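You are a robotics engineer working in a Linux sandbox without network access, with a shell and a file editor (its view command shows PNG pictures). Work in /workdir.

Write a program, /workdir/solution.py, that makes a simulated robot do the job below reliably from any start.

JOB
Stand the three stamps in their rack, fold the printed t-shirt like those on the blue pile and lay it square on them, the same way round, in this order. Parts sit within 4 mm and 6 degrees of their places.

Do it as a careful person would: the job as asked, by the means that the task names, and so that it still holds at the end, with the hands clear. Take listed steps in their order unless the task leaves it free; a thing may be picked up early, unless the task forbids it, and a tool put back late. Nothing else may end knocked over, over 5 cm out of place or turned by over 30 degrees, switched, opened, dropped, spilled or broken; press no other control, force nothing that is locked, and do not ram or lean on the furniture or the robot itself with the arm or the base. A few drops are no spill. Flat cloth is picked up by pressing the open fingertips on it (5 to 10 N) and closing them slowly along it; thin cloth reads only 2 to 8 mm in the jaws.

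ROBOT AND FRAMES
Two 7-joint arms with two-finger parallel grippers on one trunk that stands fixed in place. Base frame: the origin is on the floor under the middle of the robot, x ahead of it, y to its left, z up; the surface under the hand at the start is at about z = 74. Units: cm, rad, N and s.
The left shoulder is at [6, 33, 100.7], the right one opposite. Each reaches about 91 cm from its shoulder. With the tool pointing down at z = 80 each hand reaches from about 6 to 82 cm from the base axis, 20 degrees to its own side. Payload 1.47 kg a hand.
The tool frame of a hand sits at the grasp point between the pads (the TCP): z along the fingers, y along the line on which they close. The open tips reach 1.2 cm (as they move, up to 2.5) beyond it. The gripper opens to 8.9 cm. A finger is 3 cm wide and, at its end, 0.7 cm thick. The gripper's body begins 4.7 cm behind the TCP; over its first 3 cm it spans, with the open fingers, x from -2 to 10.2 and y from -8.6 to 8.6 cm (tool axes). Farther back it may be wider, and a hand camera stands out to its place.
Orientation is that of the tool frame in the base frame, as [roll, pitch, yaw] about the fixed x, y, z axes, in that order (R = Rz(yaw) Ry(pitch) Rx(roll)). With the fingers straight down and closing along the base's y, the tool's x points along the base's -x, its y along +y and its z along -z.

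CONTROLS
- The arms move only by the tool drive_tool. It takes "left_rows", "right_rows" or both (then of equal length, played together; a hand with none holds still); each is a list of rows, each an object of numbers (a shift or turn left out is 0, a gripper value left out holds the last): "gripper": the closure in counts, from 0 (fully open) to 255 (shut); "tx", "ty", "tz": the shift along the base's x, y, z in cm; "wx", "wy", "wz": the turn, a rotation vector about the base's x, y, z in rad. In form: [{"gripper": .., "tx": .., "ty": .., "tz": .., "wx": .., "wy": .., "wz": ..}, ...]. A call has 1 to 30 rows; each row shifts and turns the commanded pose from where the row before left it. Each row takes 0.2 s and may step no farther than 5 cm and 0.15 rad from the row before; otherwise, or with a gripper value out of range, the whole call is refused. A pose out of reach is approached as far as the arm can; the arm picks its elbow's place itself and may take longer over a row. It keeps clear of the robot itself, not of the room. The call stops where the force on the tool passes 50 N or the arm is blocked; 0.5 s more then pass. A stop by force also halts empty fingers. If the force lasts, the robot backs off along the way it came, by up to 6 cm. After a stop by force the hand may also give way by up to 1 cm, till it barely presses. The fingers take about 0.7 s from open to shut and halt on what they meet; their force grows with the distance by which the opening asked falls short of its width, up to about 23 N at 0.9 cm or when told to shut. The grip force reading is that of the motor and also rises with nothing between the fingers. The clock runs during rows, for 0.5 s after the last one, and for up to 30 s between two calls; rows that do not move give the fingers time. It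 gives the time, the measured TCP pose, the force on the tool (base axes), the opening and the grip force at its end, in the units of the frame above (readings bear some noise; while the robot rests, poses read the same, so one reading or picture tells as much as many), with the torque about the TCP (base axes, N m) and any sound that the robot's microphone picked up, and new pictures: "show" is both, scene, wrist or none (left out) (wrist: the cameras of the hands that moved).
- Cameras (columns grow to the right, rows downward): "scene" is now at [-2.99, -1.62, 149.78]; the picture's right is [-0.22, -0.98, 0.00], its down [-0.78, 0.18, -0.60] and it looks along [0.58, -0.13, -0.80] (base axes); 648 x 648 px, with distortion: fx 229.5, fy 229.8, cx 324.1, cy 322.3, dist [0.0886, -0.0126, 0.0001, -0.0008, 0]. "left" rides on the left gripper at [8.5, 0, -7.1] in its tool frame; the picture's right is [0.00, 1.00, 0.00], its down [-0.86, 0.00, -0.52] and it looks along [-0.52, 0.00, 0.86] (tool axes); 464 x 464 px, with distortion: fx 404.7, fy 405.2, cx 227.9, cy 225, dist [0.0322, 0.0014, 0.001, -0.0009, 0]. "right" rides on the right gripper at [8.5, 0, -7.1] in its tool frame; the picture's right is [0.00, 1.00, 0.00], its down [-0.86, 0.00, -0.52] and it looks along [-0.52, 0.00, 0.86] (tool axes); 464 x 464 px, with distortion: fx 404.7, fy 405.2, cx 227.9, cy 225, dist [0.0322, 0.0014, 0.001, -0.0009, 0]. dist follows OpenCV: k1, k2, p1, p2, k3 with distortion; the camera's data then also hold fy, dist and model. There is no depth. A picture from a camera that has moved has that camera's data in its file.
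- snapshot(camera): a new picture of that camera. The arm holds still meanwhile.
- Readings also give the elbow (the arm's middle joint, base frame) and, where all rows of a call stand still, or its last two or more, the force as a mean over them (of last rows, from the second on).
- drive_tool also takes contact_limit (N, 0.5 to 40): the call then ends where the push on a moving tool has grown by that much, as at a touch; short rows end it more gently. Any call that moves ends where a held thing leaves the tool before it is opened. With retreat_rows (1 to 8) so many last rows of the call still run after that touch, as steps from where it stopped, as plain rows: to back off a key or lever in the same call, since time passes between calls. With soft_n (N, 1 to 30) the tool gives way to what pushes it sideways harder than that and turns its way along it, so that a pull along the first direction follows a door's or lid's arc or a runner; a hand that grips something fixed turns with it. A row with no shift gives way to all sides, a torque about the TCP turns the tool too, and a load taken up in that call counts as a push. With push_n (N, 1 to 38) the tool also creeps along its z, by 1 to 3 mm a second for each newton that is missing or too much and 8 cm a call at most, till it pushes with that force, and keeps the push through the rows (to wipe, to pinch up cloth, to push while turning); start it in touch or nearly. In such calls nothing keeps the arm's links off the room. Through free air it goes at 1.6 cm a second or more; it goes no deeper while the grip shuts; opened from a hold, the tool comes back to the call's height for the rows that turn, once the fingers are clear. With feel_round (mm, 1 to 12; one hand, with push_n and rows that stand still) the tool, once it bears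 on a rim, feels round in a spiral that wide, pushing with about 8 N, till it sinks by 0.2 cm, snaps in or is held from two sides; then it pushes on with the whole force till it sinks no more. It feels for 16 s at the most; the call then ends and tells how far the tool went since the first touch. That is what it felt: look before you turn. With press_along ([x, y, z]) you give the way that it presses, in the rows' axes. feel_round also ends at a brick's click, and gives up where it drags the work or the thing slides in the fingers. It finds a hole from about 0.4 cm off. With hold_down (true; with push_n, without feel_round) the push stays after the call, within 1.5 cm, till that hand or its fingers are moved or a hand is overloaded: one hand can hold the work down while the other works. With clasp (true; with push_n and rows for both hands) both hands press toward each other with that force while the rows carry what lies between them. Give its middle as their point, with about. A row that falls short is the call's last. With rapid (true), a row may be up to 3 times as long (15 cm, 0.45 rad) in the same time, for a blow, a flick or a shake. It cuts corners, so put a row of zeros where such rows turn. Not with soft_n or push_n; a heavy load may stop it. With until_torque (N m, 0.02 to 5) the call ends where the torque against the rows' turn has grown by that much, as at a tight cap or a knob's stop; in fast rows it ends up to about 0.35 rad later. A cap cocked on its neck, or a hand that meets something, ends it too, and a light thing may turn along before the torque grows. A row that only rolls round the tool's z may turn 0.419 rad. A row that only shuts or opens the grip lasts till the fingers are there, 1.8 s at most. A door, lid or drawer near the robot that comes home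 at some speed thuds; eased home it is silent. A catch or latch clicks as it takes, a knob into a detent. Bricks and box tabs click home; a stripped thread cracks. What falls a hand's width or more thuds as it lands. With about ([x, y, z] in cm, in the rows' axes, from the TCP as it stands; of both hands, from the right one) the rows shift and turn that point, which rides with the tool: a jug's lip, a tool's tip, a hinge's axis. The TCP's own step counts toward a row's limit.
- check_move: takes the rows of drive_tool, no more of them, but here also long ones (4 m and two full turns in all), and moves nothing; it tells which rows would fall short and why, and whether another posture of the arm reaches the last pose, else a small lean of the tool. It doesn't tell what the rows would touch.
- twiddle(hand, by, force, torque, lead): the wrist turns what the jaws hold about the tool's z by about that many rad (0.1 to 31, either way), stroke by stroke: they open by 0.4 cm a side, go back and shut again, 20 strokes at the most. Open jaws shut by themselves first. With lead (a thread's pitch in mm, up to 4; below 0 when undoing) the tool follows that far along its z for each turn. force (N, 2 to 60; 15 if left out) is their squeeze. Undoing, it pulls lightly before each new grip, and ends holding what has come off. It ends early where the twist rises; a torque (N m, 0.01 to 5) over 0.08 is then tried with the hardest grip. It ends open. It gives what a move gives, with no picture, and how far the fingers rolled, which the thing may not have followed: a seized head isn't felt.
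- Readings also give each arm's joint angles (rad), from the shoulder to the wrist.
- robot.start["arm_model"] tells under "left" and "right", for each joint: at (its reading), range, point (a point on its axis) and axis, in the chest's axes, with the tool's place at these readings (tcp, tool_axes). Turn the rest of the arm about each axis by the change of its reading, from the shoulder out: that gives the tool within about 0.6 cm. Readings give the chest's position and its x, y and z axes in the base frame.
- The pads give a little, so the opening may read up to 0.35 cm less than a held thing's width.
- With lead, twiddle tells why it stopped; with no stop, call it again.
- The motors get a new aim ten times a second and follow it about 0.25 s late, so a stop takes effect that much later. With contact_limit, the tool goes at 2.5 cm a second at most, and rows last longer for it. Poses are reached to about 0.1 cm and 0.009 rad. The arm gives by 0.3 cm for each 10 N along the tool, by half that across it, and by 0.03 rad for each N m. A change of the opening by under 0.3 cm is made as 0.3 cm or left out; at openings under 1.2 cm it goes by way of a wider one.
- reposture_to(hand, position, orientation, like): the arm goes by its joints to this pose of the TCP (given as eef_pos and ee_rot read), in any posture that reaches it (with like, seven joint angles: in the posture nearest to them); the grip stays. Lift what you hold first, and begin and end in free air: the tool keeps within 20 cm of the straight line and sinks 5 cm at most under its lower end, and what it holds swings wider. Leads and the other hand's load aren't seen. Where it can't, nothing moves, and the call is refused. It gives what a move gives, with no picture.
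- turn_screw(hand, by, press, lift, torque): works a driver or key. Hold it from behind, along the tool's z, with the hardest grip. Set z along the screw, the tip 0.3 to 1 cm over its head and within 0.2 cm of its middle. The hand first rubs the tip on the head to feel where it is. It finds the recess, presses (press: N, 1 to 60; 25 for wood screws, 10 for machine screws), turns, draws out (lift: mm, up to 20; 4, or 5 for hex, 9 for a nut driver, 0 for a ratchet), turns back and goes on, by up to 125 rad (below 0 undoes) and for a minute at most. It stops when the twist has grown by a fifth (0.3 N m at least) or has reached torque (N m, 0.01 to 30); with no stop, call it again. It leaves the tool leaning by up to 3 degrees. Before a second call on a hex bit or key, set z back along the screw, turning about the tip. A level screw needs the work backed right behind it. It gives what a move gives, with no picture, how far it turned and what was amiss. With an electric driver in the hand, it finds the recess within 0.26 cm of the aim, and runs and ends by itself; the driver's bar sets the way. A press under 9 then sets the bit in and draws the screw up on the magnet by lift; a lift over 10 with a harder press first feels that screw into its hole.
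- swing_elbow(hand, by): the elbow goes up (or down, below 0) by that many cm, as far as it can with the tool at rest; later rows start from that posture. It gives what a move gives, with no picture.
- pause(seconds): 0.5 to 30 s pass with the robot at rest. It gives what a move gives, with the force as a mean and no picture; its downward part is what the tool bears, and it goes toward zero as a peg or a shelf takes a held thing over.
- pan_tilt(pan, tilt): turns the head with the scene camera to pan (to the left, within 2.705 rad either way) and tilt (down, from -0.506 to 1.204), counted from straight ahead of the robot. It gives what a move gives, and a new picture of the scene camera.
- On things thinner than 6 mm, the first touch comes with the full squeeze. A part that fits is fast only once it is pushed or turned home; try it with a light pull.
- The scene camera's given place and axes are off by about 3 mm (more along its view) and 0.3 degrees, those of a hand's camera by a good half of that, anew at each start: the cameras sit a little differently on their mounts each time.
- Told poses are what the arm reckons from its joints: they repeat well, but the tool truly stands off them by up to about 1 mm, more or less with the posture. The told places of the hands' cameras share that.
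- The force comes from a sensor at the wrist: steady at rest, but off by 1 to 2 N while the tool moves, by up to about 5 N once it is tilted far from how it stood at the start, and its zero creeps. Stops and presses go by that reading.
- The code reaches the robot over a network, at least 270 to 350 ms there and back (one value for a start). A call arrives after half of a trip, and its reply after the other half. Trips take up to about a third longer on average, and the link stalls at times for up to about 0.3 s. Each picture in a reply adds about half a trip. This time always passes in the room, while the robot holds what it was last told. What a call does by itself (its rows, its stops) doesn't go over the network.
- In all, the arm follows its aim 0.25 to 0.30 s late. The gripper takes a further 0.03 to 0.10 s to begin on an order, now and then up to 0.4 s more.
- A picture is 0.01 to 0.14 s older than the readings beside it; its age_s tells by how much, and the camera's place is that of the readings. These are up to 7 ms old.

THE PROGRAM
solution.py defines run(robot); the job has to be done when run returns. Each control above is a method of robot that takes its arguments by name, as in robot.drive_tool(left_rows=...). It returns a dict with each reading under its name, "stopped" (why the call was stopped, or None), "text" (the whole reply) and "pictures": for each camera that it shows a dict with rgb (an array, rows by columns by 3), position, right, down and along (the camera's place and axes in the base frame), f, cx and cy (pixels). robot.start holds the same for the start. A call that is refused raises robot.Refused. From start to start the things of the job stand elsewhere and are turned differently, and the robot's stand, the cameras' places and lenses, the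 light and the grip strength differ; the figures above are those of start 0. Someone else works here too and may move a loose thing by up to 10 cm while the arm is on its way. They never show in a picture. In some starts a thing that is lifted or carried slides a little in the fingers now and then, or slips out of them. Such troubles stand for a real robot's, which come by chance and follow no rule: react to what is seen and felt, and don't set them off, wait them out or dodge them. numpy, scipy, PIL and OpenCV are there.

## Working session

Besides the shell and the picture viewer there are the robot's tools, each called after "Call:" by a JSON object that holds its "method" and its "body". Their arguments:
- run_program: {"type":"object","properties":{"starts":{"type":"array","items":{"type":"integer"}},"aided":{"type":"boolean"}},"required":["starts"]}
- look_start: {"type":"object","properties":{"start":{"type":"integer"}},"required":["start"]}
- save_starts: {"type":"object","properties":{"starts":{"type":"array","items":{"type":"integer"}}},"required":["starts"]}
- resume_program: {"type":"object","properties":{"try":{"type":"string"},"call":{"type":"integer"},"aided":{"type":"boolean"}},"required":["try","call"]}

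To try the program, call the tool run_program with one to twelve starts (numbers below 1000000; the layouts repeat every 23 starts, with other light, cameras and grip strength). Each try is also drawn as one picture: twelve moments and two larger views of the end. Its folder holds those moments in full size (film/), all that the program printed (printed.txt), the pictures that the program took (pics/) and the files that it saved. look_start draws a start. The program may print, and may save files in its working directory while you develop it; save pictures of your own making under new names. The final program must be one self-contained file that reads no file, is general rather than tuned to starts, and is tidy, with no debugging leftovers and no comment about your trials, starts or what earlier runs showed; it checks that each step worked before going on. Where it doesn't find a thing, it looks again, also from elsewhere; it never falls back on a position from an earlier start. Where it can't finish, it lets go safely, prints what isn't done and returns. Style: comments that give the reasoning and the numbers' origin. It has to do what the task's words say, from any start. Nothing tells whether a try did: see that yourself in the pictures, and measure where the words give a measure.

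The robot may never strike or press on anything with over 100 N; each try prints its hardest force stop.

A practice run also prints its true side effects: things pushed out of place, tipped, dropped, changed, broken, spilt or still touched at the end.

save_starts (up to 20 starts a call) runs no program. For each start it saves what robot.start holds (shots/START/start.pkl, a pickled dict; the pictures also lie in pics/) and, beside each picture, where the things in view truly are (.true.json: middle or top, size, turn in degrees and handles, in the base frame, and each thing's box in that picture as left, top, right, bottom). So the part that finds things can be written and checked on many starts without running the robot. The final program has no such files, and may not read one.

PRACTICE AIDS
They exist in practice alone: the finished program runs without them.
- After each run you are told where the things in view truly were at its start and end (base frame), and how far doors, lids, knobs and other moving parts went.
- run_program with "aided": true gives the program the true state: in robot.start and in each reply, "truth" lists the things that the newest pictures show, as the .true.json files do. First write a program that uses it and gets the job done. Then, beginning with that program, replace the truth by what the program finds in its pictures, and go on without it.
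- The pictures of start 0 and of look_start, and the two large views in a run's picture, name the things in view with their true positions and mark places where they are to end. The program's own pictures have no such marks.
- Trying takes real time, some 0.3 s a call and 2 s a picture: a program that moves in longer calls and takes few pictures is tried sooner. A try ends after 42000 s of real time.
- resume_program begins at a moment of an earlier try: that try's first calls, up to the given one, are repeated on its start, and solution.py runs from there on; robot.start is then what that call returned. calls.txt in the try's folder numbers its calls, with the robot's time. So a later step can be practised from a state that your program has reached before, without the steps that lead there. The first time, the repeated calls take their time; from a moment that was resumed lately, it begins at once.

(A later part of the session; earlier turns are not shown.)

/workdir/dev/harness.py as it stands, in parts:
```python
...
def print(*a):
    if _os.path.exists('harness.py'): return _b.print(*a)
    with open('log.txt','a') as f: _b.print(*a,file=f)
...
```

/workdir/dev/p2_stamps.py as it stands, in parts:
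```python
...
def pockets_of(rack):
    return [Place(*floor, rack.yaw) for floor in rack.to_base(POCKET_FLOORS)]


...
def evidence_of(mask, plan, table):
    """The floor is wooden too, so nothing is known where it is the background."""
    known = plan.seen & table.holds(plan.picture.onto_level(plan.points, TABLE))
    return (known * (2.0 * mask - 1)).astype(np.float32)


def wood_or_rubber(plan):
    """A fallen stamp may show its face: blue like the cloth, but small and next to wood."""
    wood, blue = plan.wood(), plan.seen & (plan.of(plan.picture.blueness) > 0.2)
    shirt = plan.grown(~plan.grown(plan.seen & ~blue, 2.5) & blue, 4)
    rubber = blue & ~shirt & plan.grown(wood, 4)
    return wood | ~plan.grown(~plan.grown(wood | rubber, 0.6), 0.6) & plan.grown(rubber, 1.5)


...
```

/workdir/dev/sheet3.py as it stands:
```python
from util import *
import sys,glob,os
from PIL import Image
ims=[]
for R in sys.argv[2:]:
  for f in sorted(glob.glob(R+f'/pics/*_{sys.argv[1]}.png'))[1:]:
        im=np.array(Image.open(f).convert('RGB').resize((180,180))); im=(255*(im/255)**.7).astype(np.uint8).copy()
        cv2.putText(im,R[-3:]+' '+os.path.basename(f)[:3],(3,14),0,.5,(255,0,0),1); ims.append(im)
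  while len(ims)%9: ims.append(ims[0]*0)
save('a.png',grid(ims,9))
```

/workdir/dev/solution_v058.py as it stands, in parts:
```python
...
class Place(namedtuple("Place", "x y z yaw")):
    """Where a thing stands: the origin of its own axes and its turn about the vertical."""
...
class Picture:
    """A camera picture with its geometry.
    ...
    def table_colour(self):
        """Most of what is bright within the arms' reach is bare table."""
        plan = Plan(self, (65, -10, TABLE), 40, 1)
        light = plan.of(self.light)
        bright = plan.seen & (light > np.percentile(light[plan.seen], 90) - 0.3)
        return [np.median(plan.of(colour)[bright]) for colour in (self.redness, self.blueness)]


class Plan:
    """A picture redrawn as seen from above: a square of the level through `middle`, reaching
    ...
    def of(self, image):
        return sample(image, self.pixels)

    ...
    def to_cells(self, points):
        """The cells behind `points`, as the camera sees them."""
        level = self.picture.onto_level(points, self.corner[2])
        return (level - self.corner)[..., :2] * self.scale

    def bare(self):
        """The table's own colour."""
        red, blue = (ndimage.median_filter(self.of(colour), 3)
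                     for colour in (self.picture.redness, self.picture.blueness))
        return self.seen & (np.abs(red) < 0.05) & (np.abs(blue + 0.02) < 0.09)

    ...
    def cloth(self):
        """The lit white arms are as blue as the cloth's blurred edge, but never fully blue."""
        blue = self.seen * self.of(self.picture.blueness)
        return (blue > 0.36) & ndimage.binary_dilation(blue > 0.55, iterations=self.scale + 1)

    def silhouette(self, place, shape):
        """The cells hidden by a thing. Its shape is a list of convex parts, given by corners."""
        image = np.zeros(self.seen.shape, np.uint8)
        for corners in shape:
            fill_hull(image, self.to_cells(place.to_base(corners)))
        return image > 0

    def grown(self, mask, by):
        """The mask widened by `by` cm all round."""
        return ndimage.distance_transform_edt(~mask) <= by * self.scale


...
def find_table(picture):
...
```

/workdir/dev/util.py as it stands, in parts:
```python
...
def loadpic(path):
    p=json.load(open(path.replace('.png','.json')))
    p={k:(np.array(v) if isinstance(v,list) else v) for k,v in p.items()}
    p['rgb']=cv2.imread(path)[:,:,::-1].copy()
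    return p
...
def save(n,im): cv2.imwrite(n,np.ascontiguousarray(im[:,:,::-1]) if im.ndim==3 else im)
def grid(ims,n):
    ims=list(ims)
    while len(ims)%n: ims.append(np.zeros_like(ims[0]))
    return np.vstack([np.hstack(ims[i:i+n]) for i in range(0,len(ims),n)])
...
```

Call:
{"method": "run_program", "body": {"starts": [145,146,147,150,151,152,153,154,155,156,157,158]}}

```text
start 145: the program ran to its end; ended at 464 s after 164 calls; force stops 0; side effects: none; picture: runs/058_start145/film.png
truly, at the start (base frame, cm): stamp rack middle [54.9, 11.7, 75.0], turned -85.0 degrees; carved stamp middle [38.0, 11.6, 76.3], turned -103.0 degrees; carved stamp middle [40.2, -4.3, 76.3], turned 2.0 degrees; carved stamp middle [51.1, -10.3, 76.3], turned -4.0 degrees; printed t-shirt middle [60.1, -30.0, 74.2], its own corners (two of the hem, then the upper outer ends) [[37.0, -13.3, 74.2], [37.0, -46.6, 74.2], [71.6, -55.2, 74.3], [71.6, -4.8, 74.3]], the middle of its top edge [80.4, -30.0, 74.2], 100% lying open
truly, at the end (base frame, cm): stamp rack middle [54.4, 12.0, 75.0], turned -85.0 degrees; carved stamp middle [60.7, 12.5, 77.3], turned -86.0 degrees; carved stamp middle [48.3, 11.4, 77.3], turned 96.0 degrees; carved stamp middle [54.5, 12.0, 77.3], turned 95.0 degrees; printed t-shirt middle [52.5, -65.9, 79.2], its own corners (two of the hem, then the upper outer ends) [[61.3, -64.3, 79.4], [60.7, -71.6, 79.1], [57.7, -63.8, 79.5], [55.6, -71.3, 79.4]], the middle of its top edge [63.8, -67.0, 78.3], 29% lying open
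The three stamps stand in their rack.
The t-shirt lies on the pile, with its edges up to 1.0 cm and its size 0.7 cm beyond the pile's, and its print 1.4 cm off theirs.

start 146: the program ran to its end; ended at 635 s after 238 calls; force stops 0; side effects: none; picture: runs/058_start146/film.png
truly, at the start (base frame, cm): stamp rack middle [45.6, 27.4, 75.0], turned -86.0 degrees; carved stamp middle [43.1, 6.3, 76.3], turned 58.0 degrees; carved stamp middle [40.4, 15.7, 76.3], turned -69.0 degrees; carved stamp middle [60.0, 15.8, 76.3], turned 151.0 degrees; printed t-shirt middle [55.1, -20.0, 74.2], its own corners (two of the hem, then the upper outer ends) [[32.0, -3.3, 74.2], [32.0, -36.6, 74.2], [66.6, -45.2, 74.3], [66.6, 5.2, 74.3]], the middle of its top edge [75.4, -20.0, 74.2], 100% lying open
truly, at the end (base frame, cm): stamp rack middle [45.0, 28.0, 75.0], turned -87.0 degrees; carved stamp middle [51.2, 28.2, 77.3], turned 92.0 degrees; carved stamp middle [38.9, 27.6, 77.3], turned -87.0 degrees; carved stamp middle [45.1, 27.9, 77.3], turned 93.0 degrees; printed t-shirt middle [45.4, -54.7, 79.3], its own corners (two of the hem, then the upper outer ends) [[52.9, -50.3, 79.6], [53.7, -58.4, 78.9], [51.1, -53.2, 78.6], [50.0, -58.8, 79.6]], the middle of its top edge [56.9, -53.8, 78.3], 29% lying open; folded blue t-shirt middle [46.9, -54.8, 77.1], turned -91.0 degrees; folded blue t-shirt middle [47.9, -55.7, 75.0], turned -93.0 degrees
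The three stamps stand in their rack.
The t-shirt lies on the pile, with its edges up to 0.9 cm and its size 1.0 cm beyond the pile's, and its print 1.0 cm off theirs.

start 147: the program ran to its end; ended at 470 s after 174 calls; force stops 0; side effects: none; picture: runs/058_start147/film.png
truly, at the start (base frame, cm): stamp rack middle [62.5, 24.0, 75.0], turned 95.0 degrees; carved stamp middle [47.7, 0.7, 76.3], turned -170.0 degrees; carved stamp middle [70.3, 9.9, 76.3], turned -106.0 degrees; carved stamp middle [46.3, 25.6, 76.3], turned -16.0 degrees; printed t-shirt middle [65.1, -20.0, 74.2], its own corners (two of the hem, then the upper outer ends) [[42.0, -3.3, 74.2], [42.0, -36.6, 74.2], [76.6, -45.2, 74.3], [76.6, 5.2, 74.3]], the middle of its top edge [85.4, -20.0, 74.2], 100% lying open
truly, at the end (base frame, cm): stamp rack middle [62.2, 24.4, 75.0], turned 94.0 degrees; carved stamp middle [56.1, 23.9, 77.3], turned -86.0 degrees; carved stamp middle [68.4, 24.8, 77.3], turned -86.0 degrees; carved stamp middle [62.3, 24.3, 77.3], turned -86.0 degrees; printed t-shirt middle [52.1, -56.9, 79.3], its own corners (two of the hem, then the upper outer ends) [[57.7, -51.3, 79.0], [60.6, -59.1, 79.0], [57.2, -52.4, 79.1], [58.1, -60.9, 79.5]], the middle of its top edge [63.9, -54.4, 78.3], 29% lying open; folded blue t-shirt middle [54.4, -56.4, 77.1], turned -77.0 degrees
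The three stamps stand in their rack.
The t-shirt lies on the pile, with its edges up to 1.1 cm and its size 0.7 cm beyond the pile's, and its print 1.4 cm off theirs.

start 150: the program ran to its end; ended at 534 s after 201 calls; force stops 0; side effects: none; picture: runs/058_start150/film.png
truly, at the start (base frame, cm): stamp rack middle [60.7, 19.5, 75.0], turned -86.0 degrees; carved stamp middle [54.4, -5.2, 76.3], turned 171.0 degrees; carved stamp middle [57.5, 3.8, 76.3], turned -52.0 degrees; carved stamp middle [65.1, 4.8, 76.3], turned 38.0 degrees; printed t-shirt middle [70.1, -30.0, 74.2], its own corners (two of the hem, then the upper outer ends) [[47.0, -13.3, 74.2], [47.0, -46.6, 74.2], [81.6, -55.2, 74.3], [81.6, -4.8, 74.3]], the middle of its top edge [90.4, -30.0, 74.2], 100% lying open
truly, at the end (base frame, cm): stamp rack middle [60.2, 19.9, 75.0], turned -87.0 degrees; carved stamp middle [54.1, 19.5, 77.3], turned -87.0 degrees; carved stamp middle [66.5, 20.3, 77.3], turned -87.0 degrees; carved stamp middle [60.3, 19.9, 77.3], turned 94.0 degrees; printed t-shirt middle [67.5, -69.8, 79.4], its own corners (two of the hem, then the upper outer ends) [[75.0, -67.3, 79.5], [74.7, -72.8, 78.9], [74.1, -70.3, 79.4], [72.9, -74.7, 80.3]], the middle of its top edge [78.7, -70.9, 77.8], 27% lying open
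The three stamps stand in their rack.
The t-shirt lies on the pile, with its edges up to 0.3 cm and its size 0.6 cm beyond the pile's, and its print 0.8 cm off theirs.

start 151: the program ran to its end; ended at 476 s after 175 calls; force stops 0; side effects: none; picture: runs/058_start151/film.png
truly, at the start (base frame, cm): stamp rack middle [67.7, 10.6, 75.0], turned -88.0 degrees; carved stamp middle [59.9, 20.1, 76.3], turned -46.0 degrees; carved stamp middle [45.5, -6.5, 76.3], turned 19.0 degrees; carved stamp middle [58.3, -0.7, 76.3], turned -76.0 degrees; printed t-shirt middle [60.1, -30.0, 74.2], its own corners (two of the hem, then the upper outer ends) [[37.0, -13.3, 74.2], [37.0, -46.6, 74.2], [71.6, -55.2, 74.3], [71.6, -4.8, 74.3]], the middle of its top edge [80.4, -30.0, 74.2], 100% lying open
truly, at the end (base frame, cm): stamp rack middle [67.5, 10.9, 75.0], turned -88.0 degrees; carved stamp middle [73.8, 11.1, 77.3], turned -88.0 degrees; carved stamp middle [61.4, 10.6, 77.3], turned 93.0 degrees; carved stamp middle [67.6, 10.9, 77.3], turned -87.0 degrees; printed t-shirt middle [50.9, -72.2, 79.3], its own corners (two of the hem, then the upper outer ends) [[54.7, -66.4, 79.6], [59.8, -71.3, 79.1], [55.3, -66.7, 78.7], [56.4, -75.5, 79.5]], the middle of its top edge [61.3, -66.7, 78.3], 29% lying open
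The three stamps stand in their rack.
The t-shirt lies on the pile, with its edges up to 0.4 cm and its size 0.1 cm beyond the pile's, and its print 1.2 cm off theirs.

start 152: the program ran to its end; ended at 553 s after 200 calls; force stops 0; side effects: none; picture: runs/058_start152/film.png
truly, at the start (base frame, cm): stamp rack middle [62.9, 20.0, 75.0], turned 112.0 degrees; carved stamp middle [47.5, 8.0, 76.3], turned -3.0 degrees; carved stamp middle [64.9, -4.1, 76.3], turned 113.0 degrees; carved stamp middle [54.3, -3.6, 76.3], turned 10.0 degrees; printed t-shirt middle [70.1, -30.0, 74.2], its own corners (two of the hem, then the upper outer ends) [[47.0, -13.3, 74.2], [47.0, -46.6, 74.2], [81.6, -55.2, 74.3], [81.6, -4.8, 74.3]], the middle of its top edge [90.4, -30.0, 74.2], 100% lying open; folded blue t-shirt middle [59.5, -67.7, 77.1], turned -85.0 degrees; folded blue t-shirt middle [60.9, -68.1, 75.0], turned -87.0 degrees
truly, at the end (base frame, cm): stamp rack middle [62.6, 20.4, 75.0], turned 111.0 degrees; carved stamp middle [62.7, 20.3, 77.3], turned -68.0 degrees; carved stamp middle [68.5, 22.6, 77.3], turned 111.0 degrees; carved stamp middle [56.9, 18.1, 77.3], turned 112.0 degrees; printed t-shirt middle [59.2, -67.7, 79.3], its own corners (two of the hem, then the upper outer ends) [[67.9, -63.2, 79.1], [65.9, -70.5, 79.3], [62.5, -65.2, 78.7], [64.3, -71.7, 80.2]], the middle of its top edge [69.9, -69.1, 78.3], 27% lying open
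The three stamps stand in their rack.
The t-shirt lies on the pile, with its edges up to 0.3 cm and its size -0.3 cm beyond the pile's, and its print 1.1 cm off theirs.

start 153: the program ran to its end; ended at 461 s after 172 calls; force stops 0; side effects: none; picture: runs/058_start153/film.png
truly, at the start (base frame, cm): stamp rack middle [61.3, 36.8, 75.0], turned -164.0 degrees; carved stamp middle [40.1, 34.1, 76.3], turned -171.0 degrees; carved stamp middle [52.4, 12.5, 76.3], turned -74.0 degrees; carved stamp middle [33.6, 12.1, 76.3], turned -55.0 degrees; printed t-shirt middle [55.1, -10.0, 74.2], its own corners (two of the hem, then the upper outer ends) [[32.0, 6.7, 74.2], [32.0, -26.6, 74.2], [66.6, -35.2, 74.3], [66.6, 15.2, 74.3]], the middle of its top edge [75.4, -10.0, 74.2], 100% lying open
truly, at the end (base frame, cm): stamp rack middle [60.7, 37.1, 75.0], turned -164.0 degrees; carved stamp middle [60.7, 37.1, 77.3], turned -165.0 degrees; carved stamp middle [59.1, 43.0, 77.3], turned 15.0 degrees; carved stamp middle [62.4, 31.2, 77.3], turned 16.0 degrees; printed t-shirt middle [42.9, -50.1, 79.4], its own corners (two of the hem, then the upper outer ends) [[50.4, -44.4, 79.2], [51.5, -52.2, 79.4], [48.8, -48.7, 78.7], [48.3, -53.6, 79.6]], the middle of its top edge [54.2, -47.2, 78.3], 28% lying open; folded blue t-shirt middle [44.6, -49.4, 77.1], turned -74.0 degrees; folded blue t-shirt middle [45.9, -49.3, 75.0], turned -77.0 degrees
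The three stamps stand in their rack.
The t-shirt lies on the pile, with its edges up to 0.5 cm and its size 0.1 cm beyond the pile's, and its print 1.5 cm off theirs.

start 154: the program ran to its end; ended at 162 s after 72 calls; force stops 0; side effects: none; picture: runs/058_start154/film.png
truly, at the start (base frame, cm): stamp rack middle [68.9, 18.3, 75.0], turned 54.0 degrees; carved stamp middle [49.3, 23.2, 76.3], turned 99.0 degrees; carved stamp middle [41.3, 29.0, 76.3], turned 113.0 degrees; carved stamp middle [42.4, 15.2, 76.3], turned -172.0 degrees; printed t-shirt middle [60.1, -20.0, 74.2], its own corners (two of the hem, then the upper outer ends) [[37.0, -3.3, 74.2], [37.0, -36.6, 74.2], [71.6, -45.2, 74.3], [71.6, 5.2, 74.3]], the middle of its top edge [80.4, -20.0, 74.2], 100% lying open
truly, at the end (base frame, cm): stamp rack middle [68.5, 18.3, 75.0], turned 54.0 degrees; carved stamp middle [73.6, 14.6, 77.3], turned 54.0 degrees; carved stamp middle [55.1, 19.4, 75.9], turned 39.0 degrees; carved stamp middle [68.6, 18.2, 77.3], turned -126.0 degrees; printed t-shirt middle [60.1, -20.0, 74.2], its own corners (two of the hem, then the upper outer ends) [[37.0, -3.3, 74.2], [37.0, -36.6, 74.2], [71.6, -45.2, 74.3], [71.6, 5.2, 74.3]], the middle of its top edge [80.4, -20.0, 74.2], 100% lying open; folded blue t-shirt middle [50.1, -60.8, 77.1], turned -74.0 degrees
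Not done: standing the stamps in their rack and laying the folded t-shirt neatly on the pile, because only 2 of the stamps are in the rack.

start 155: the program ran to its end; ended at 494 s after 174 calls; force stops 0; side effects: none; picture: runs/058_start155/film.png
truly, at the start (base frame, cm): stamp rack middle [64.4, 28.6, 75.0], turned -5.0 degrees; carved stamp middle [55.9, 32.5, 76.3], turned -2.0 degrees; carved stamp middle [42.4, 20.5, 76.3], turned 58.0 degrees; carved stamp middle [54.0, 17.4, 76.3], turned 122.0 degrees; printed t-shirt middle [65.1, -10.0, 74.2], its own corners (two of the hem, then the upper outer ends) [[42.0, 6.7, 74.2], [42.0, -26.6, 74.2], [76.6, -35.2, 74.3], [76.6, 15.2, 74.3]], the middle of its top edge [85.4, -10.0, 74.2], 100% lying open
truly, at the end (base frame, cm): stamp rack middle [63.9, 28.3, 75.0], turned -6.0 degrees; carved stamp middle [64.6, 34.5, 77.3], turned -6.0 degrees; carved stamp middle [64.0, 28.4, 77.3], turned -6.0 degrees; carved stamp middle [63.3, 22.1, 77.3], turned 175.0 degrees; printed t-shirt middle [55.6, -47.1, 79.3], its own corners (two of the hem, then the upper outer ends) [[61.9, -41.6, 79.2], [62.4, -49.6, 79.7], [60.8, -43.2, 79.2], [61.0, -51.2, 80.5]], the middle of its top edge [65.3, -44.5, 76.2], 28% lying open; folded blue t-shirt middle [53.1, -47.4, 77.1], turned -83.0 degrees
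The three stamps stand in their rack.
Not done: laying the folded t-shirt neatly on the pile, because the t-shirt ended with its edges up to 2.7 cm and its size 1.6 cm beyond the pile's, and its print 0.5 cm off theirs.

start 156: the program ran to its end; ended at 512 s after 213 calls; force stops 0; side effects: none; picture: runs/058_start156/film.png
truly, at the start (base frame, cm): stamp rack middle [69.3, 17.2, 75.0], turned -102.0 degrees; carved stamp middle [47.3, 26.8, 76.3], turned 33.0 degrees; carved stamp middle [50.7, -2.2, 76.3], turned -55.0 degrees; carved stamp middle [41.4, 2.5, 76.3], turned -160.0 degrees; printed t-shirt middle [60.1, -25.0, 74.2], its own corners (two of the hem, then the upper outer ends) [[37.0, -8.3, 74.2], [37.0, -41.6, 74.2], [71.6, -50.2, 74.3], [71.6, 0.2, 74.3]], the middle of its top edge [80.4, -25.0, 74.2], 100% lying open
truly, at the end (base frame, cm): stamp rack middle [68.9, 17.8, 75.0], turned -102.0 degrees; carved stamp middle [62.9, 19.1, 77.3], turned 78.0 degrees; carved stamp middle [75.0, 16.4, 77.3], turned -103.0 degrees; carved stamp middle [68.9, 17.7, 77.3], turned -102.0 degrees; printed t-shirt middle [60.2, -25.8, 74.3], its own corners (two of the hem, then the upper outer ends) [[40.2, -6.8, 74.2], [35.7, -38.0, 74.2], [69.0, -50.3, 74.1], [74.4, -3.7, 74.1]], the middle of its top edge [79.5, -29.8, 74.2], 97% lying open
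The three stamps stand in their rack.
Looking again, as something was moved.
Looking again, as something was moved.
Looking again, as something was moved.
Looking again, as something was moved.
Looking again, as something was moved.
Looking again, as something was moved.
Looking again, as something was moved.
Looking again, as something was moved.
Looking again, as something was moved.
Looking again, as something was moved.
Looking again, as something was moved.
Not done: laying the folded t-shirt neatly on the pile, because the t-shirt could not be folded.

start 157: the program ran to its end; ended at 518 s after 184 calls; force stops 0; side effects: none; picture: runs/058_start157/film.png
truly, at the start (base frame, cm): stamp rack middle [60.5, 28.7, 75.0], turned 131.0 degrees; carved stamp middle [49.3, 2.3, 76.3], turned 140.0 degrees; carved stamp middle [71.6, 10.0, 76.3], turned -158.0 degrees; carved stamp middle [67.9, -2.6, 76.3], turned 103.0 degrees; printed t-shirt middle [70.1, -25.0, 74.2], its own corners (two of the hem, then the upper outer ends) [[47.0, -8.3, 74.2], [47.0, -41.6, 74.2], [81.6, -50.2, 74.3], [81.6, 0.2, 74.3]], the middle of its top edge [90.4, -25.0, 74.2], 100% lying open
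truly, at the end (base frame, cm): stamp rack middle [59.9, 28.6, 75.0], turned 131.0 degrees; carved stamp middle [60.0, 28.7, 77.3], turned 131.0 degrees; carved stamp middle [55.2, 24.6, 77.3], turned 131.0 degrees; carved stamp middle [64.7, 32.7, 77.3], turned 130.0 degrees; printed t-shirt middle [66.8, -65.1, 79.3], its own corners (two of the hem, then the upper outer ends) [[72.3, -64.0, 78.8], [74.0, -70.3, 78.8], [73.1, -64.8, 79.0], [69.8, -70.8, 79.5]], the middle of its top edge [78.4, -66.4, 78.3], 28% lying open
The three stamps stand in their rack.
The t-shirt lies on the pile, with its edges up to 0.7 cm and its size 0.8 cm beyond the pile's, and its print 0.3 cm off theirs.

start 158: the program ran to its end; ended at 460 s after 164 calls; force stops 0; side effects: none; picture: runs/058_start158/film.png
truly, at the start (base frame, cm): stamp rack middle [65.5, 32.0, 75.0], turned 27.0 degrees; carved stamp middle [38.5, 33.8, 76.3], turned 22.0 degrees; carved stamp middle [53.2, 17.2, 76.3], turned -131.0 degrees; carved stamp middle [42.7, 10.9, 76.3], turned -99.0 degrees; printed t-shirt middle [60.1, -10.0, 74.2], its own corners (two of the hem, then the upper outer ends) [[37.0, 6.7, 74.2], [37.0, -26.6, 74.2], [71.6, -35.2, 74.3], [71.6, 15.2, 74.3]], the middle of its top edge [80.4, -10.0, 74.2], 100% lying open
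truly, at the end (base frame, cm): stamp rack middle [65.0, 32.1, 75.0], turned 27.0 degrees; carved stamp middle [62.2, 37.5, 77.3], turned 27.0 degrees; carved stamp middle [65.1, 32.1, 77.3], turned -153.0 degrees; carved stamp middle [68.0, 26.6, 77.3], turned -152.0 degrees; printed t-shirt middle [61.0, -48.1, 79.2], its own corners (two of the hem, then the upper outer ends) [[69.5, -44.8, 79.0], [67.6, -53.5, 79.0], [68.2, -46.2, 78.7], [64.6, -53.6, 79.6]], the middle of its top edge [72.8, -49.5, 78.3], 30% lying open
The three stamps stand in their rack.
The t-shirt lies on the pile, with its edges up to 1.0 cm and its size 1.7 cm beyond the pile's, and its print 0.5 cm off theirs.
```

View /workdir/runs/058_start154/film.png

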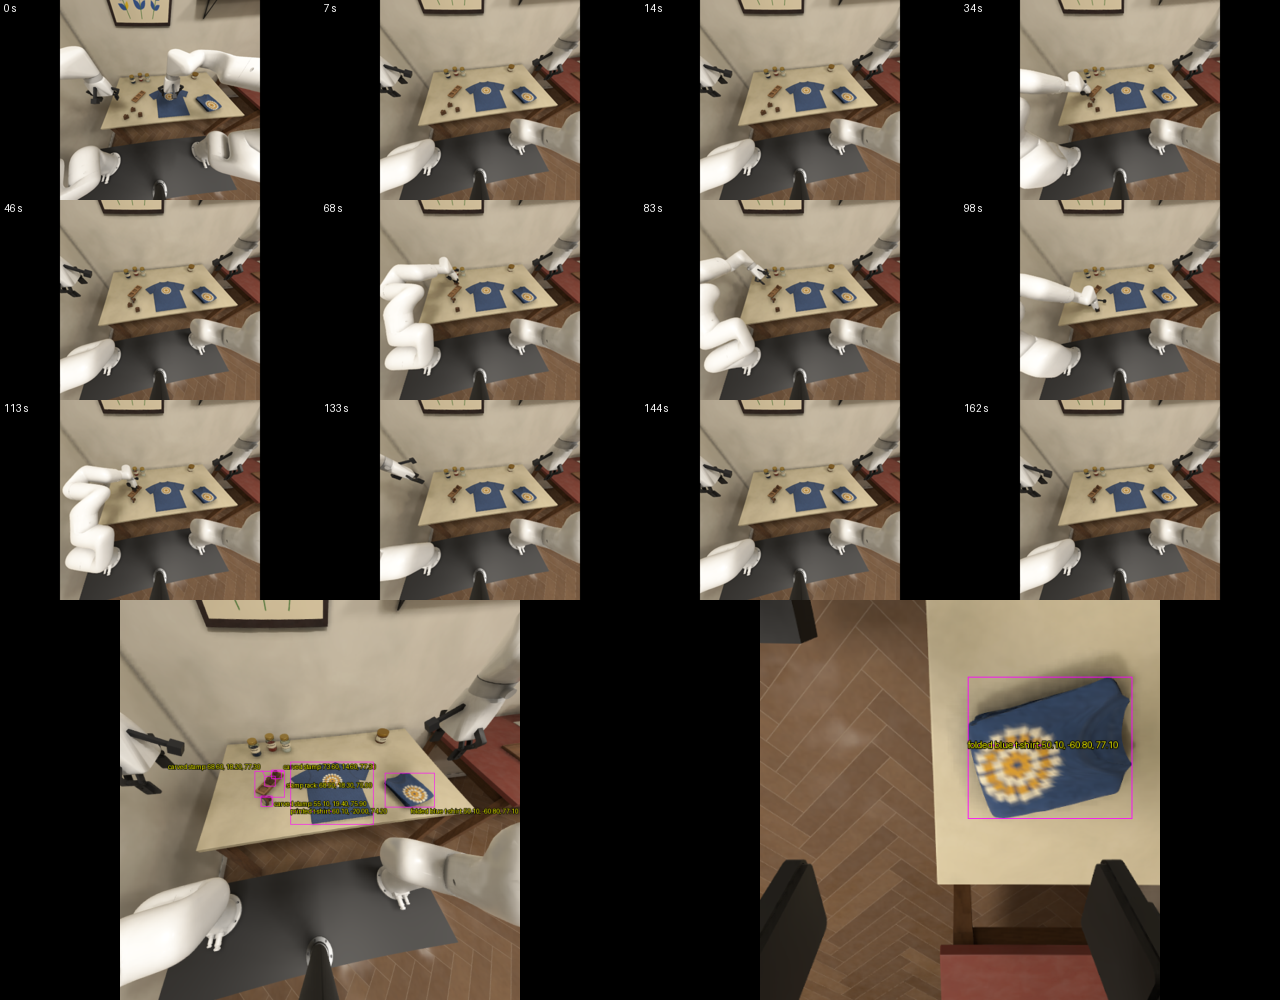

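```bash
cd /workdir/dev; python sheet3.py left ../runs/058_start154; ls ../runs/058_start154/pics/*.png | xargs -n1 basename | tr '\n' ' '; echo; ls ../runs/058_start156/pics/*.png | xargs -n1 basename | tail -50 | tr '\n' ' '; echo; ls ../runs/058_start155/pics/*.png | xargs -n1 basename | tail -30 | tr '\n' ' '
```

```text
000_left.png 000_right.png 000_scene.png 004_scene.png 005_scene.png 007_left.png 010_scene.png 012_left.png 015_left.png 016_left.png 018_left.png 019_left.png 025_left.png 027_scene.png 029_left.png 032_left.png 033_left.png 035_left.png 036_left.png 038_left.png 044_left.png 046_scene.png 048_left.png 051_left.png 052_left.png 054_left.png 055_left.png 057_left.png 063_left.png 065_scene.png 067_left.png 069_left.png 072_left.png 074_left.png 076_left.png 079_scene.png 081_left.png 083_left.png 086_left.png 088_left.png 090_left.png 
053_left.png 054_left.png 056_left.png 057_left.png 059_left.png 065_left.png 067_scene.png 069_right.png 071_right.png 077_scene.png 083_scene.png 086_right.png 088_right.png 095_scene.png 101_scene.png 104_right.png 106_right.png 112_scene.png 117_scene.png 120_right.png 122_right.png 128_scene.png 133_scene.png 136_right.png 138_right.png 144_scene.png 149_scene.png 152_right.png 154_right.png 160_scene.png 165_scene.png 168_right.png 170_right.png 176_scene.png 181_scene.png 184_right.png 186_right.png 192_scene.png 197_scene.png 200_right.png 202_right.png 207_scene.png 212_scene.png 215_right.png 217_right.png 222_scene.png 227_scene.png 230_right.png 232_right.png 237_scene.png 
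056_left.png 057_left.png 059_left.png 065_left.png 067_scene.png 069_right.png 072_right.png 078_scene.png 085_right.png 090_scene.png 097_right.png 103_scene.png 113_right.png 118_scene.png 127_right.png 133_scene.png 140_right.png 145_scene.png 153_right.png 159_scene.png 167_right.png 169_right.png 171_scene.png 176_right.png 179_scene.png 188_right.png 191_scene.png 196_scene.png 201_scene.png 205_right.png 
```

View /workdir/dev/a.png

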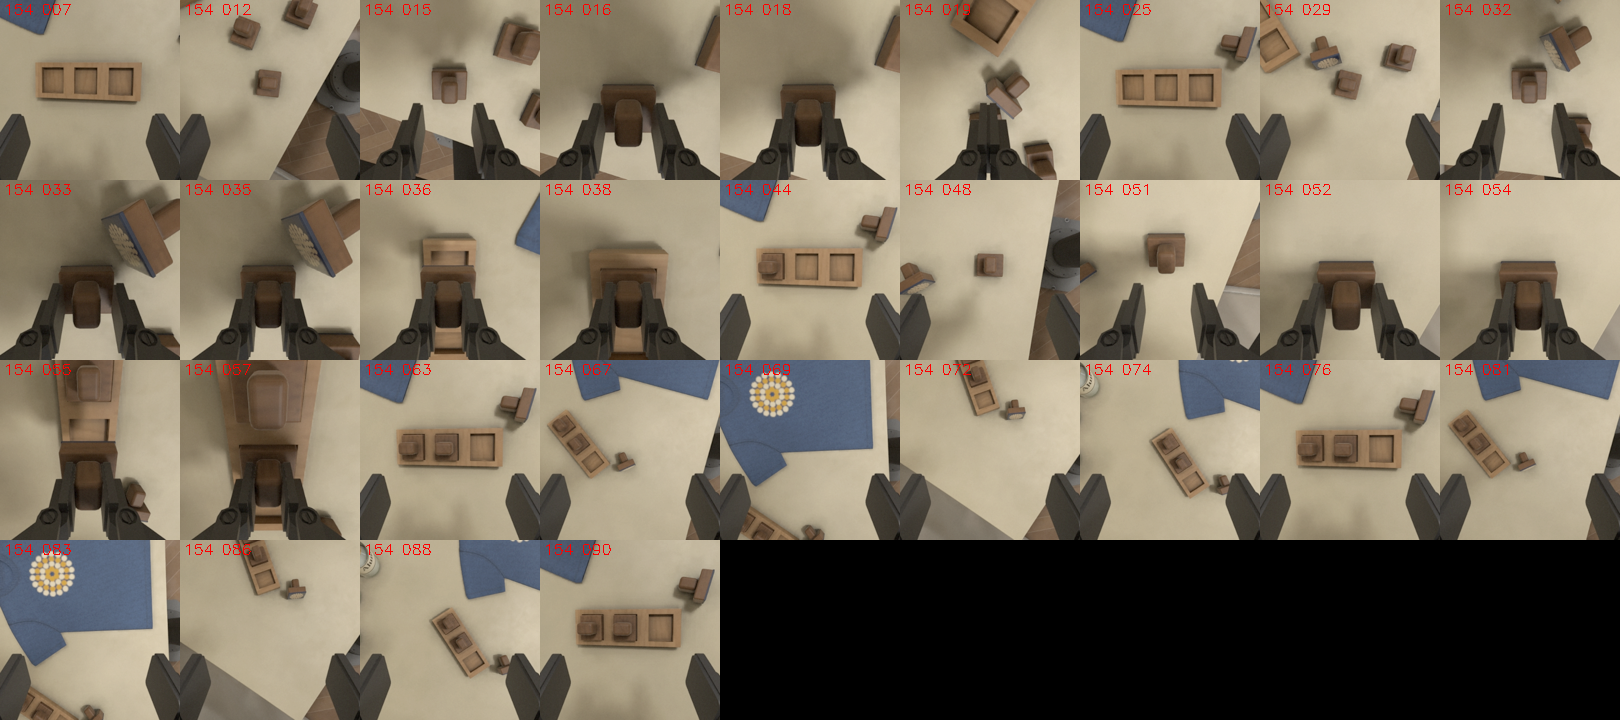

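```bash
cd /workdir/dev; sed -n 300,352p p2_stamps.py; cat > d154.py <<'EOF'
from util import *
import solution_v058 as S
from scipy import ndimage
D='../runs/058_start154'
tc={c:S.Picture(loadpic(f'{D}/pics/000_{c}.png')).table_colour() for c in('left','scene')}
table=S.find_table(S.Picture(loadpic(D+'/pics/004_scene.png'),tc['scene']))
rack=S.Place(68.5,18.3,74,54); seated=S.pockets_of(rack)[:2]
ims=[]
for n in ('065_scene','067_left','072_left','074_left','063_left'):
    picture=S.Picture(p:=loadpic(f'{D}/pics/{n}.png'),tc[n[4:]])
    plan = S.Plan(picture, (60, 0, S.RIM), 65, 3)
    light = plan.of(picture.light)
    w0 = S.evidence_of(S.wood_or_rubber(plan), plan, table) > 0
    rel=ndimage.gaussian_filter(light, 1)-np.median(light[plan.bare()])
    w1 = w0&(rel< - 0.45)
    w2 = w1& ~plan.grown(plan.silhouette(rack, S.RACK_SHAPE), 1.0)
    near=np.linalg.norm(plan.points[...,:2]-(55,19.4),axis=-1)<3
    print(n,[round(ndimage.gaussian_filter(ndimage.distance_transform_edt(w) / plan.scale, 1.0)[near].max(),2) for w in (w0,w1,w2)],[(w&near).sum()/9 for w in (w0,w1,w2)],np.median(rel[w0&near]))
    uv=plan.pixels.astype(np.float32); im=cv2.remap(p['rgb'],uv[...,0],uv[...,1],cv2.INTER_CUBIC)
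    c=plan.to_cells(np.array([55,19.4,76.])).astype(int); sl=np.s_[c[1]-30:c[1]+30,c[0]-30:c[0]+30]
    ims+=[cv2.resize(x[sl],None,fx=4,fy=4,interpolation=0) for x in (im,(np.dstack([w0,w1,w2])*255).astype(np.uint8))]
save('a.png',grid(ims[::2]+ims[1::2],5))
D='../runs/058_start156'
ims=[cv2.resize(loadpic(f'{D}/pics/{n}.png')['rgb'][sl],(464,464)) for n,sl in (('067_scene',np.s_[100:400,170:470]),('069_right',np.s_[:]),('071_right',np.s_[:]),('077_scene',np.s_[100:400,170:470]),('083_scene',np.s_[100:400,170:470]),('230_right',np.s_[:]),('232_right',np.s_[:]),('237_scene',np.s_[100:400,170:470]))]
save('b.png',grid(ims,4))
EOF
python d154.py
```

```text
                    self.tidy_view = picture, rack, len(sure)
                self.filled = sure
                return spot_change(self.tidy_view[:2], (picture, rack))
        raise Trouble("the rack was not found")

    def find_stamp(self, turn):
        """A loose stamp (or None) and whether it stands. One may be in the way of the wide grip
        on a fallen one, so those that stand come first, and the fallen ones take turns."""
        for overview in self.overviews():
            fallen = []
            for spot in spot_loose_stamps(overview, self.table, self.rack, self.seated):
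                stamp, stands = spot_stamp(self.look_at(spot, 27), self.table, self.rack, spot)
                if stands:
                    return stamp, True
                if stamp is not None:
                    fallen.append(stamp)
            if fallen:
                return fallen[turn % len(fallen)], False
        return None, False

    @staticmethod
    def grip_on(stamp, turn, lean):
        """The hand's pose on a stamp's handle, the lowest corner of the tips 5 mm over the
        block. The fingers shut along the stamp's y at a `turn` of 0 or 180, else along x."""
        rot = tool(stamp.yaw + turn, lean)
        tips = 0.5 + 1.2 * abs(np.sin(np.radians(lean))) + STAMP_BLOCK[3]
        middle = stamp.pos + (0, 0, tips + 1.1 * np.cos(np.radians(lean)))
        return Waypoint(middle - (tip_length(0) - 1.1) * rot[:, 2], rot)

    def choose_grip(self, stamp, pocket):
        """The grip that reaches both stamp and pocket with the least lean and turning, or None.
        A far place is reached by leaning, and the stamp stays upright if both leans are alike."""
        options = []
        for turn, flip, lean in product(range(0, 360, 90), (0, 180), (0, -12, 12, -22, 20, -35)):
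            ends = (self.grip_on(stamp, turn, lean), self.grip_on(pocket, turn + flip, lean))
            rolls = [wrist_roll(self.HAND, way) for way in ends]
            need = max(stretch(self.HAND, raised(way, height))
                       for way in ends for height in (0, self.CARRY))
            if need < MAX_STRETCH and max(np.abs(rolls)) < 150:
                cost = 5 * abs(lean) + abs(rolls[0] - rolls[1]) + 0.3 * max(np.abs(rolls))
                options.append((cost, turn, flip, lean))
        return min(options)[1:] if options else None

    def transfer(self, stamp):
        """One go at bringing a stamp to a pocket. The caller looks at what came of it."""
        # The farthest pocket first: a leaning hand then has no stamp beneath it.
        index = max((index for index in range(3) if index not in self.filled), key=lambda index:
                    np.linalg.norm(pockets_of(self.rack)[index].pos - SHOULDER[self.HAND]))
        grip = self.choose_grip(stamp, pockets_of(self.rack)[index])
        if grip is None:
            self.bring_near(stamp)
            return
        turn, flip, lean = grip
065_scene [np.float64(1.41), np.float64(1.41), np.float64(1.0)] [np.float64(13.666666666666666), np.float64(13.666666666666666), np.float64(11.11111111111111)] -0.88725567
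067_left [np.float64(1.08), np.float64(1.08), np.float64(1.08)] [np.float64(12.444444444444445), np.float64(12.444444444444445), np.float64(12.444444444444445)] -0.8499007
072_left [np.float64(1.06), np.float64(1.06), np.float64(1.06)] [np.float64(12.777777777777779), np.float64(12.777777777777779), np.float64(12.777777777777779)] -0.82146406
074_left [np.float64(0.96), np.float64(0.89), np.float64(0.89)] [np.float64(11.666666666666666), np.float64(11.555555555555555), np.float64(11.555555555555555)] -0.88254356
063_left [np.float64(1.09), np.float64(1.09), np.float64(1.09)] [np.float64(15.0), np.float64(14.222222222222221), np.float64(14.222222222222221)] -0.6882787
```

View /workdir/dev/a.png

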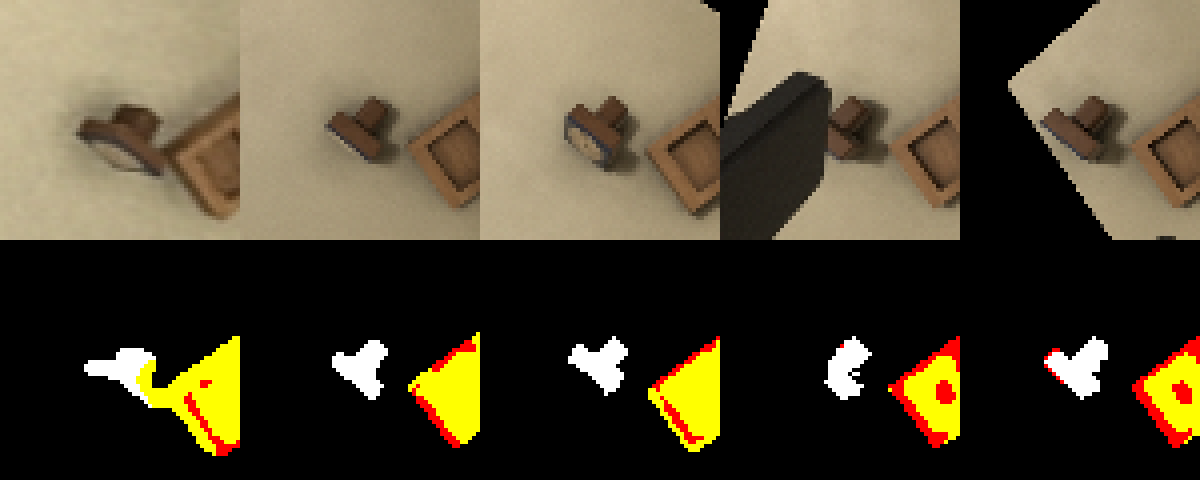

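View /workdir/dev/b.png

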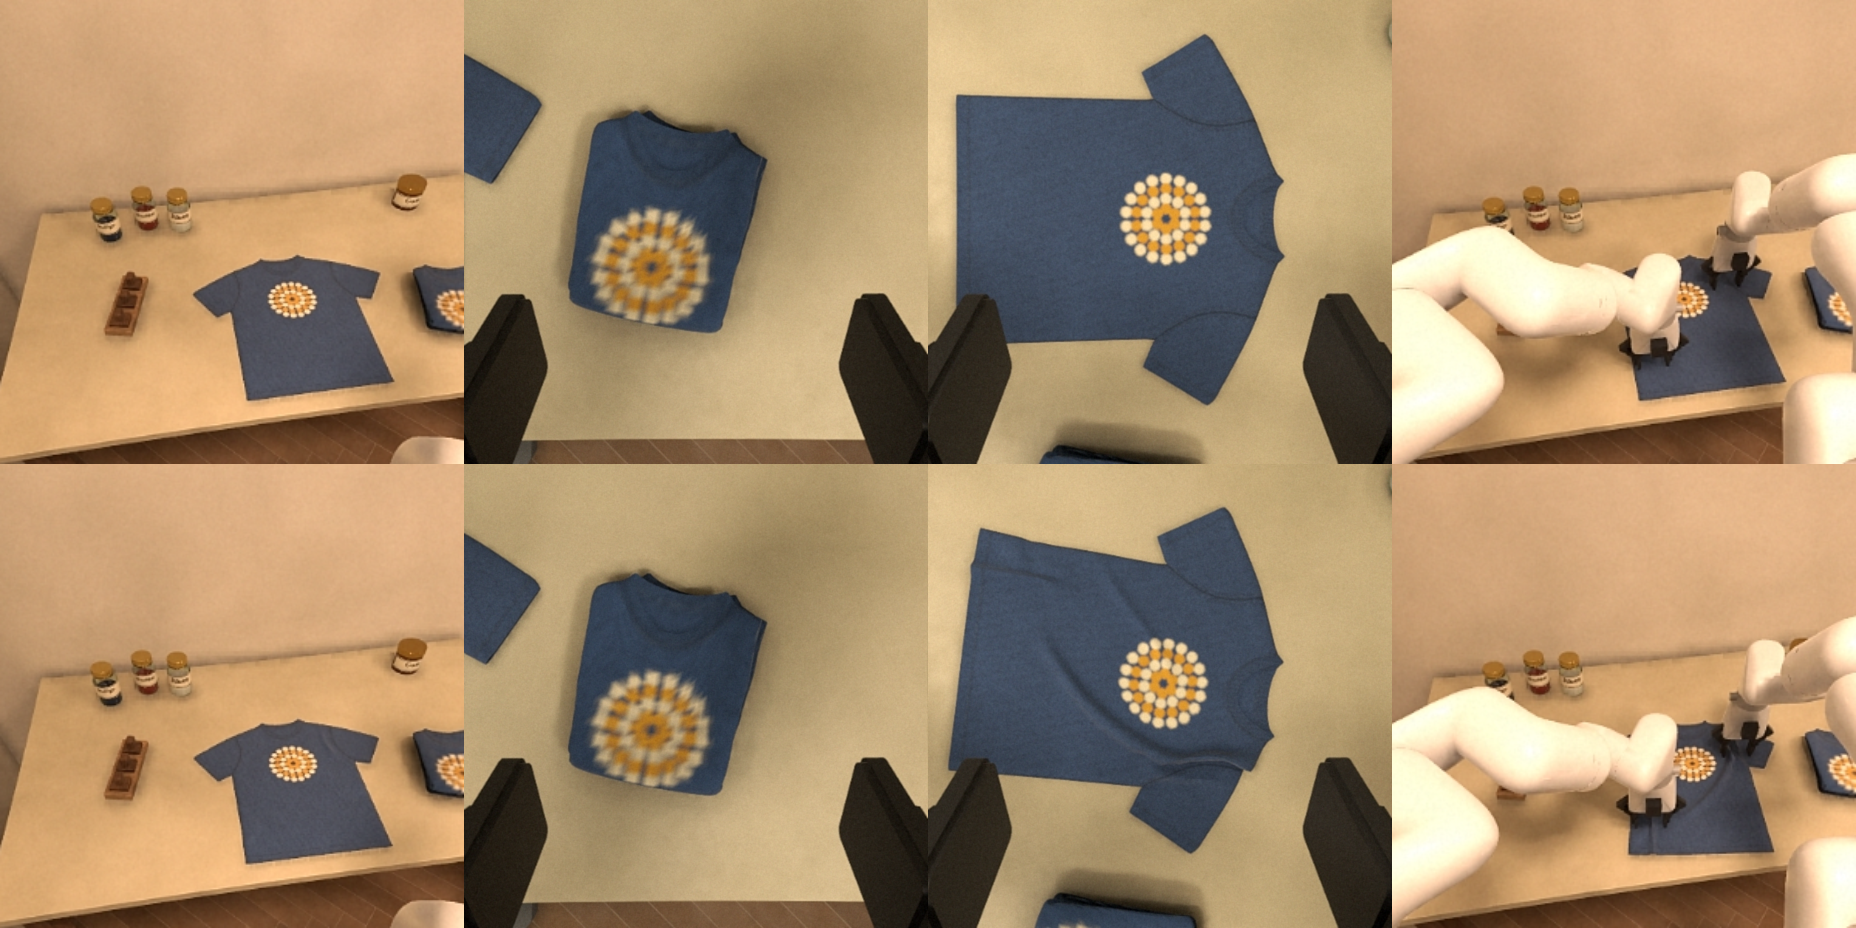

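```bash
cd /workdir/dev; cat > d156.py <<'EOF'
from util import *
import solution_v058 as S
from scipy import ndimage
D='../runs/058_start156'
tc={c:S.Picture(loadpic(f'{D}/pics/000_{c}.png')).table_colour() for c in('right','scene')}; print(tc)
p=loadpic(D+'/pics/077_scene.png'); P=S.Picture(p,tc['scene']); plan=S.Plan(P,(62,-30,S.CLOTH),70,3)
uv=plan.pixels.astype(np.float32); im=cv2.remap(p['rgb'],uv[...,0],uv[...,1],cv2.INTER_CUBIC); m=im.copy(); m[plan.cloth()]=(255,0,0)
c=plan.cloth(); print(np.histogram(np.exp(plan.of(P.light))[c]-4,range(0,280,20))[0])
save('a.png',np.hstack([im,m]))
# how bright is real cloth, over all recorded pictures?
import glob
rows=[]
for D in sorted(glob.glob('../runs/0[245][12347 8]_start*')):
    for cam in ('scene','right'):
        fs=sorted(glob.glob(D+f'/pics/*_{cam}.png'))
        if len(fs)<8: continue
        t=S.Picture(loadpic(fs[0])).table_colour()
        for f in fs[-6:-3]:
            p=loadpic(f); P=S.Picture(p,t); m=ndimage.binary_erosion(P.blueness>0.7,iterations=2)
            if m.sum()>200: rows.append((np.percentile(p['rgb'].mean(2)[m],99),np.percentile(p['rgb'][...,0][m],99),round(float(t[1]),2),f[8:]))
rows.sort(reverse=True); print(*rows[:8],sep='\n'); print(np.percentile([r[2] for r in rows],[0,5,50,95,100]))
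D='../runs/058_start155'
ims=[cv2.resize(loadpic(f'{D}/pics/{n}.png')['rgb'],(464,464)) for n in ('069_right','097_right','113_right','127_right','140_right','153_right','167_right','176_right','188_right','205_right')]
save('b.png',grid(ims,4))
EOF
python d156.py
```

```text
{'right': [np.float32(0.13986652), np.float32(-0.4569213)], 'scene': [np.float32(0.24953723), np.float32(-0.63102096)]}
[   20   320  1502  4417  2026    66    22     5     8    11    20    92
 11915]
(np.float64(114.0), np.float64(91.0), -0.34, '024_start118/pics/138_right.png')
(np.float64(112.33333333333333), np.float64(89.0), -0.34, '024_start118/pics/165_right.png')
(np.float64(112.0), np.float64(89.0), -0.34, '024_start118/pics/151_right.png')
(np.float64(111.39666666666668), np.float64(89.0), -0.36, '053_start13/pics/147_scene.png')
(np.float64(111.33333333333333), np.float64(89.0), -0.36, '053_start13/pics/156_scene.png')
(np.float64(110.66666666666667), np.float64(88.0), -0.36, '053_start13/pics/164_scene.png')
(np.float64(110.66666666666667), np.float64(85.0), -0.31, '057_start143/pics/177_right.png')
(np.float64(110.33333333333333), np.float64(87.0), -0.32, '023_start102/pics/140_right.png')
[-0.63 -0.44 -0.34 -0.21 -0.15]
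```

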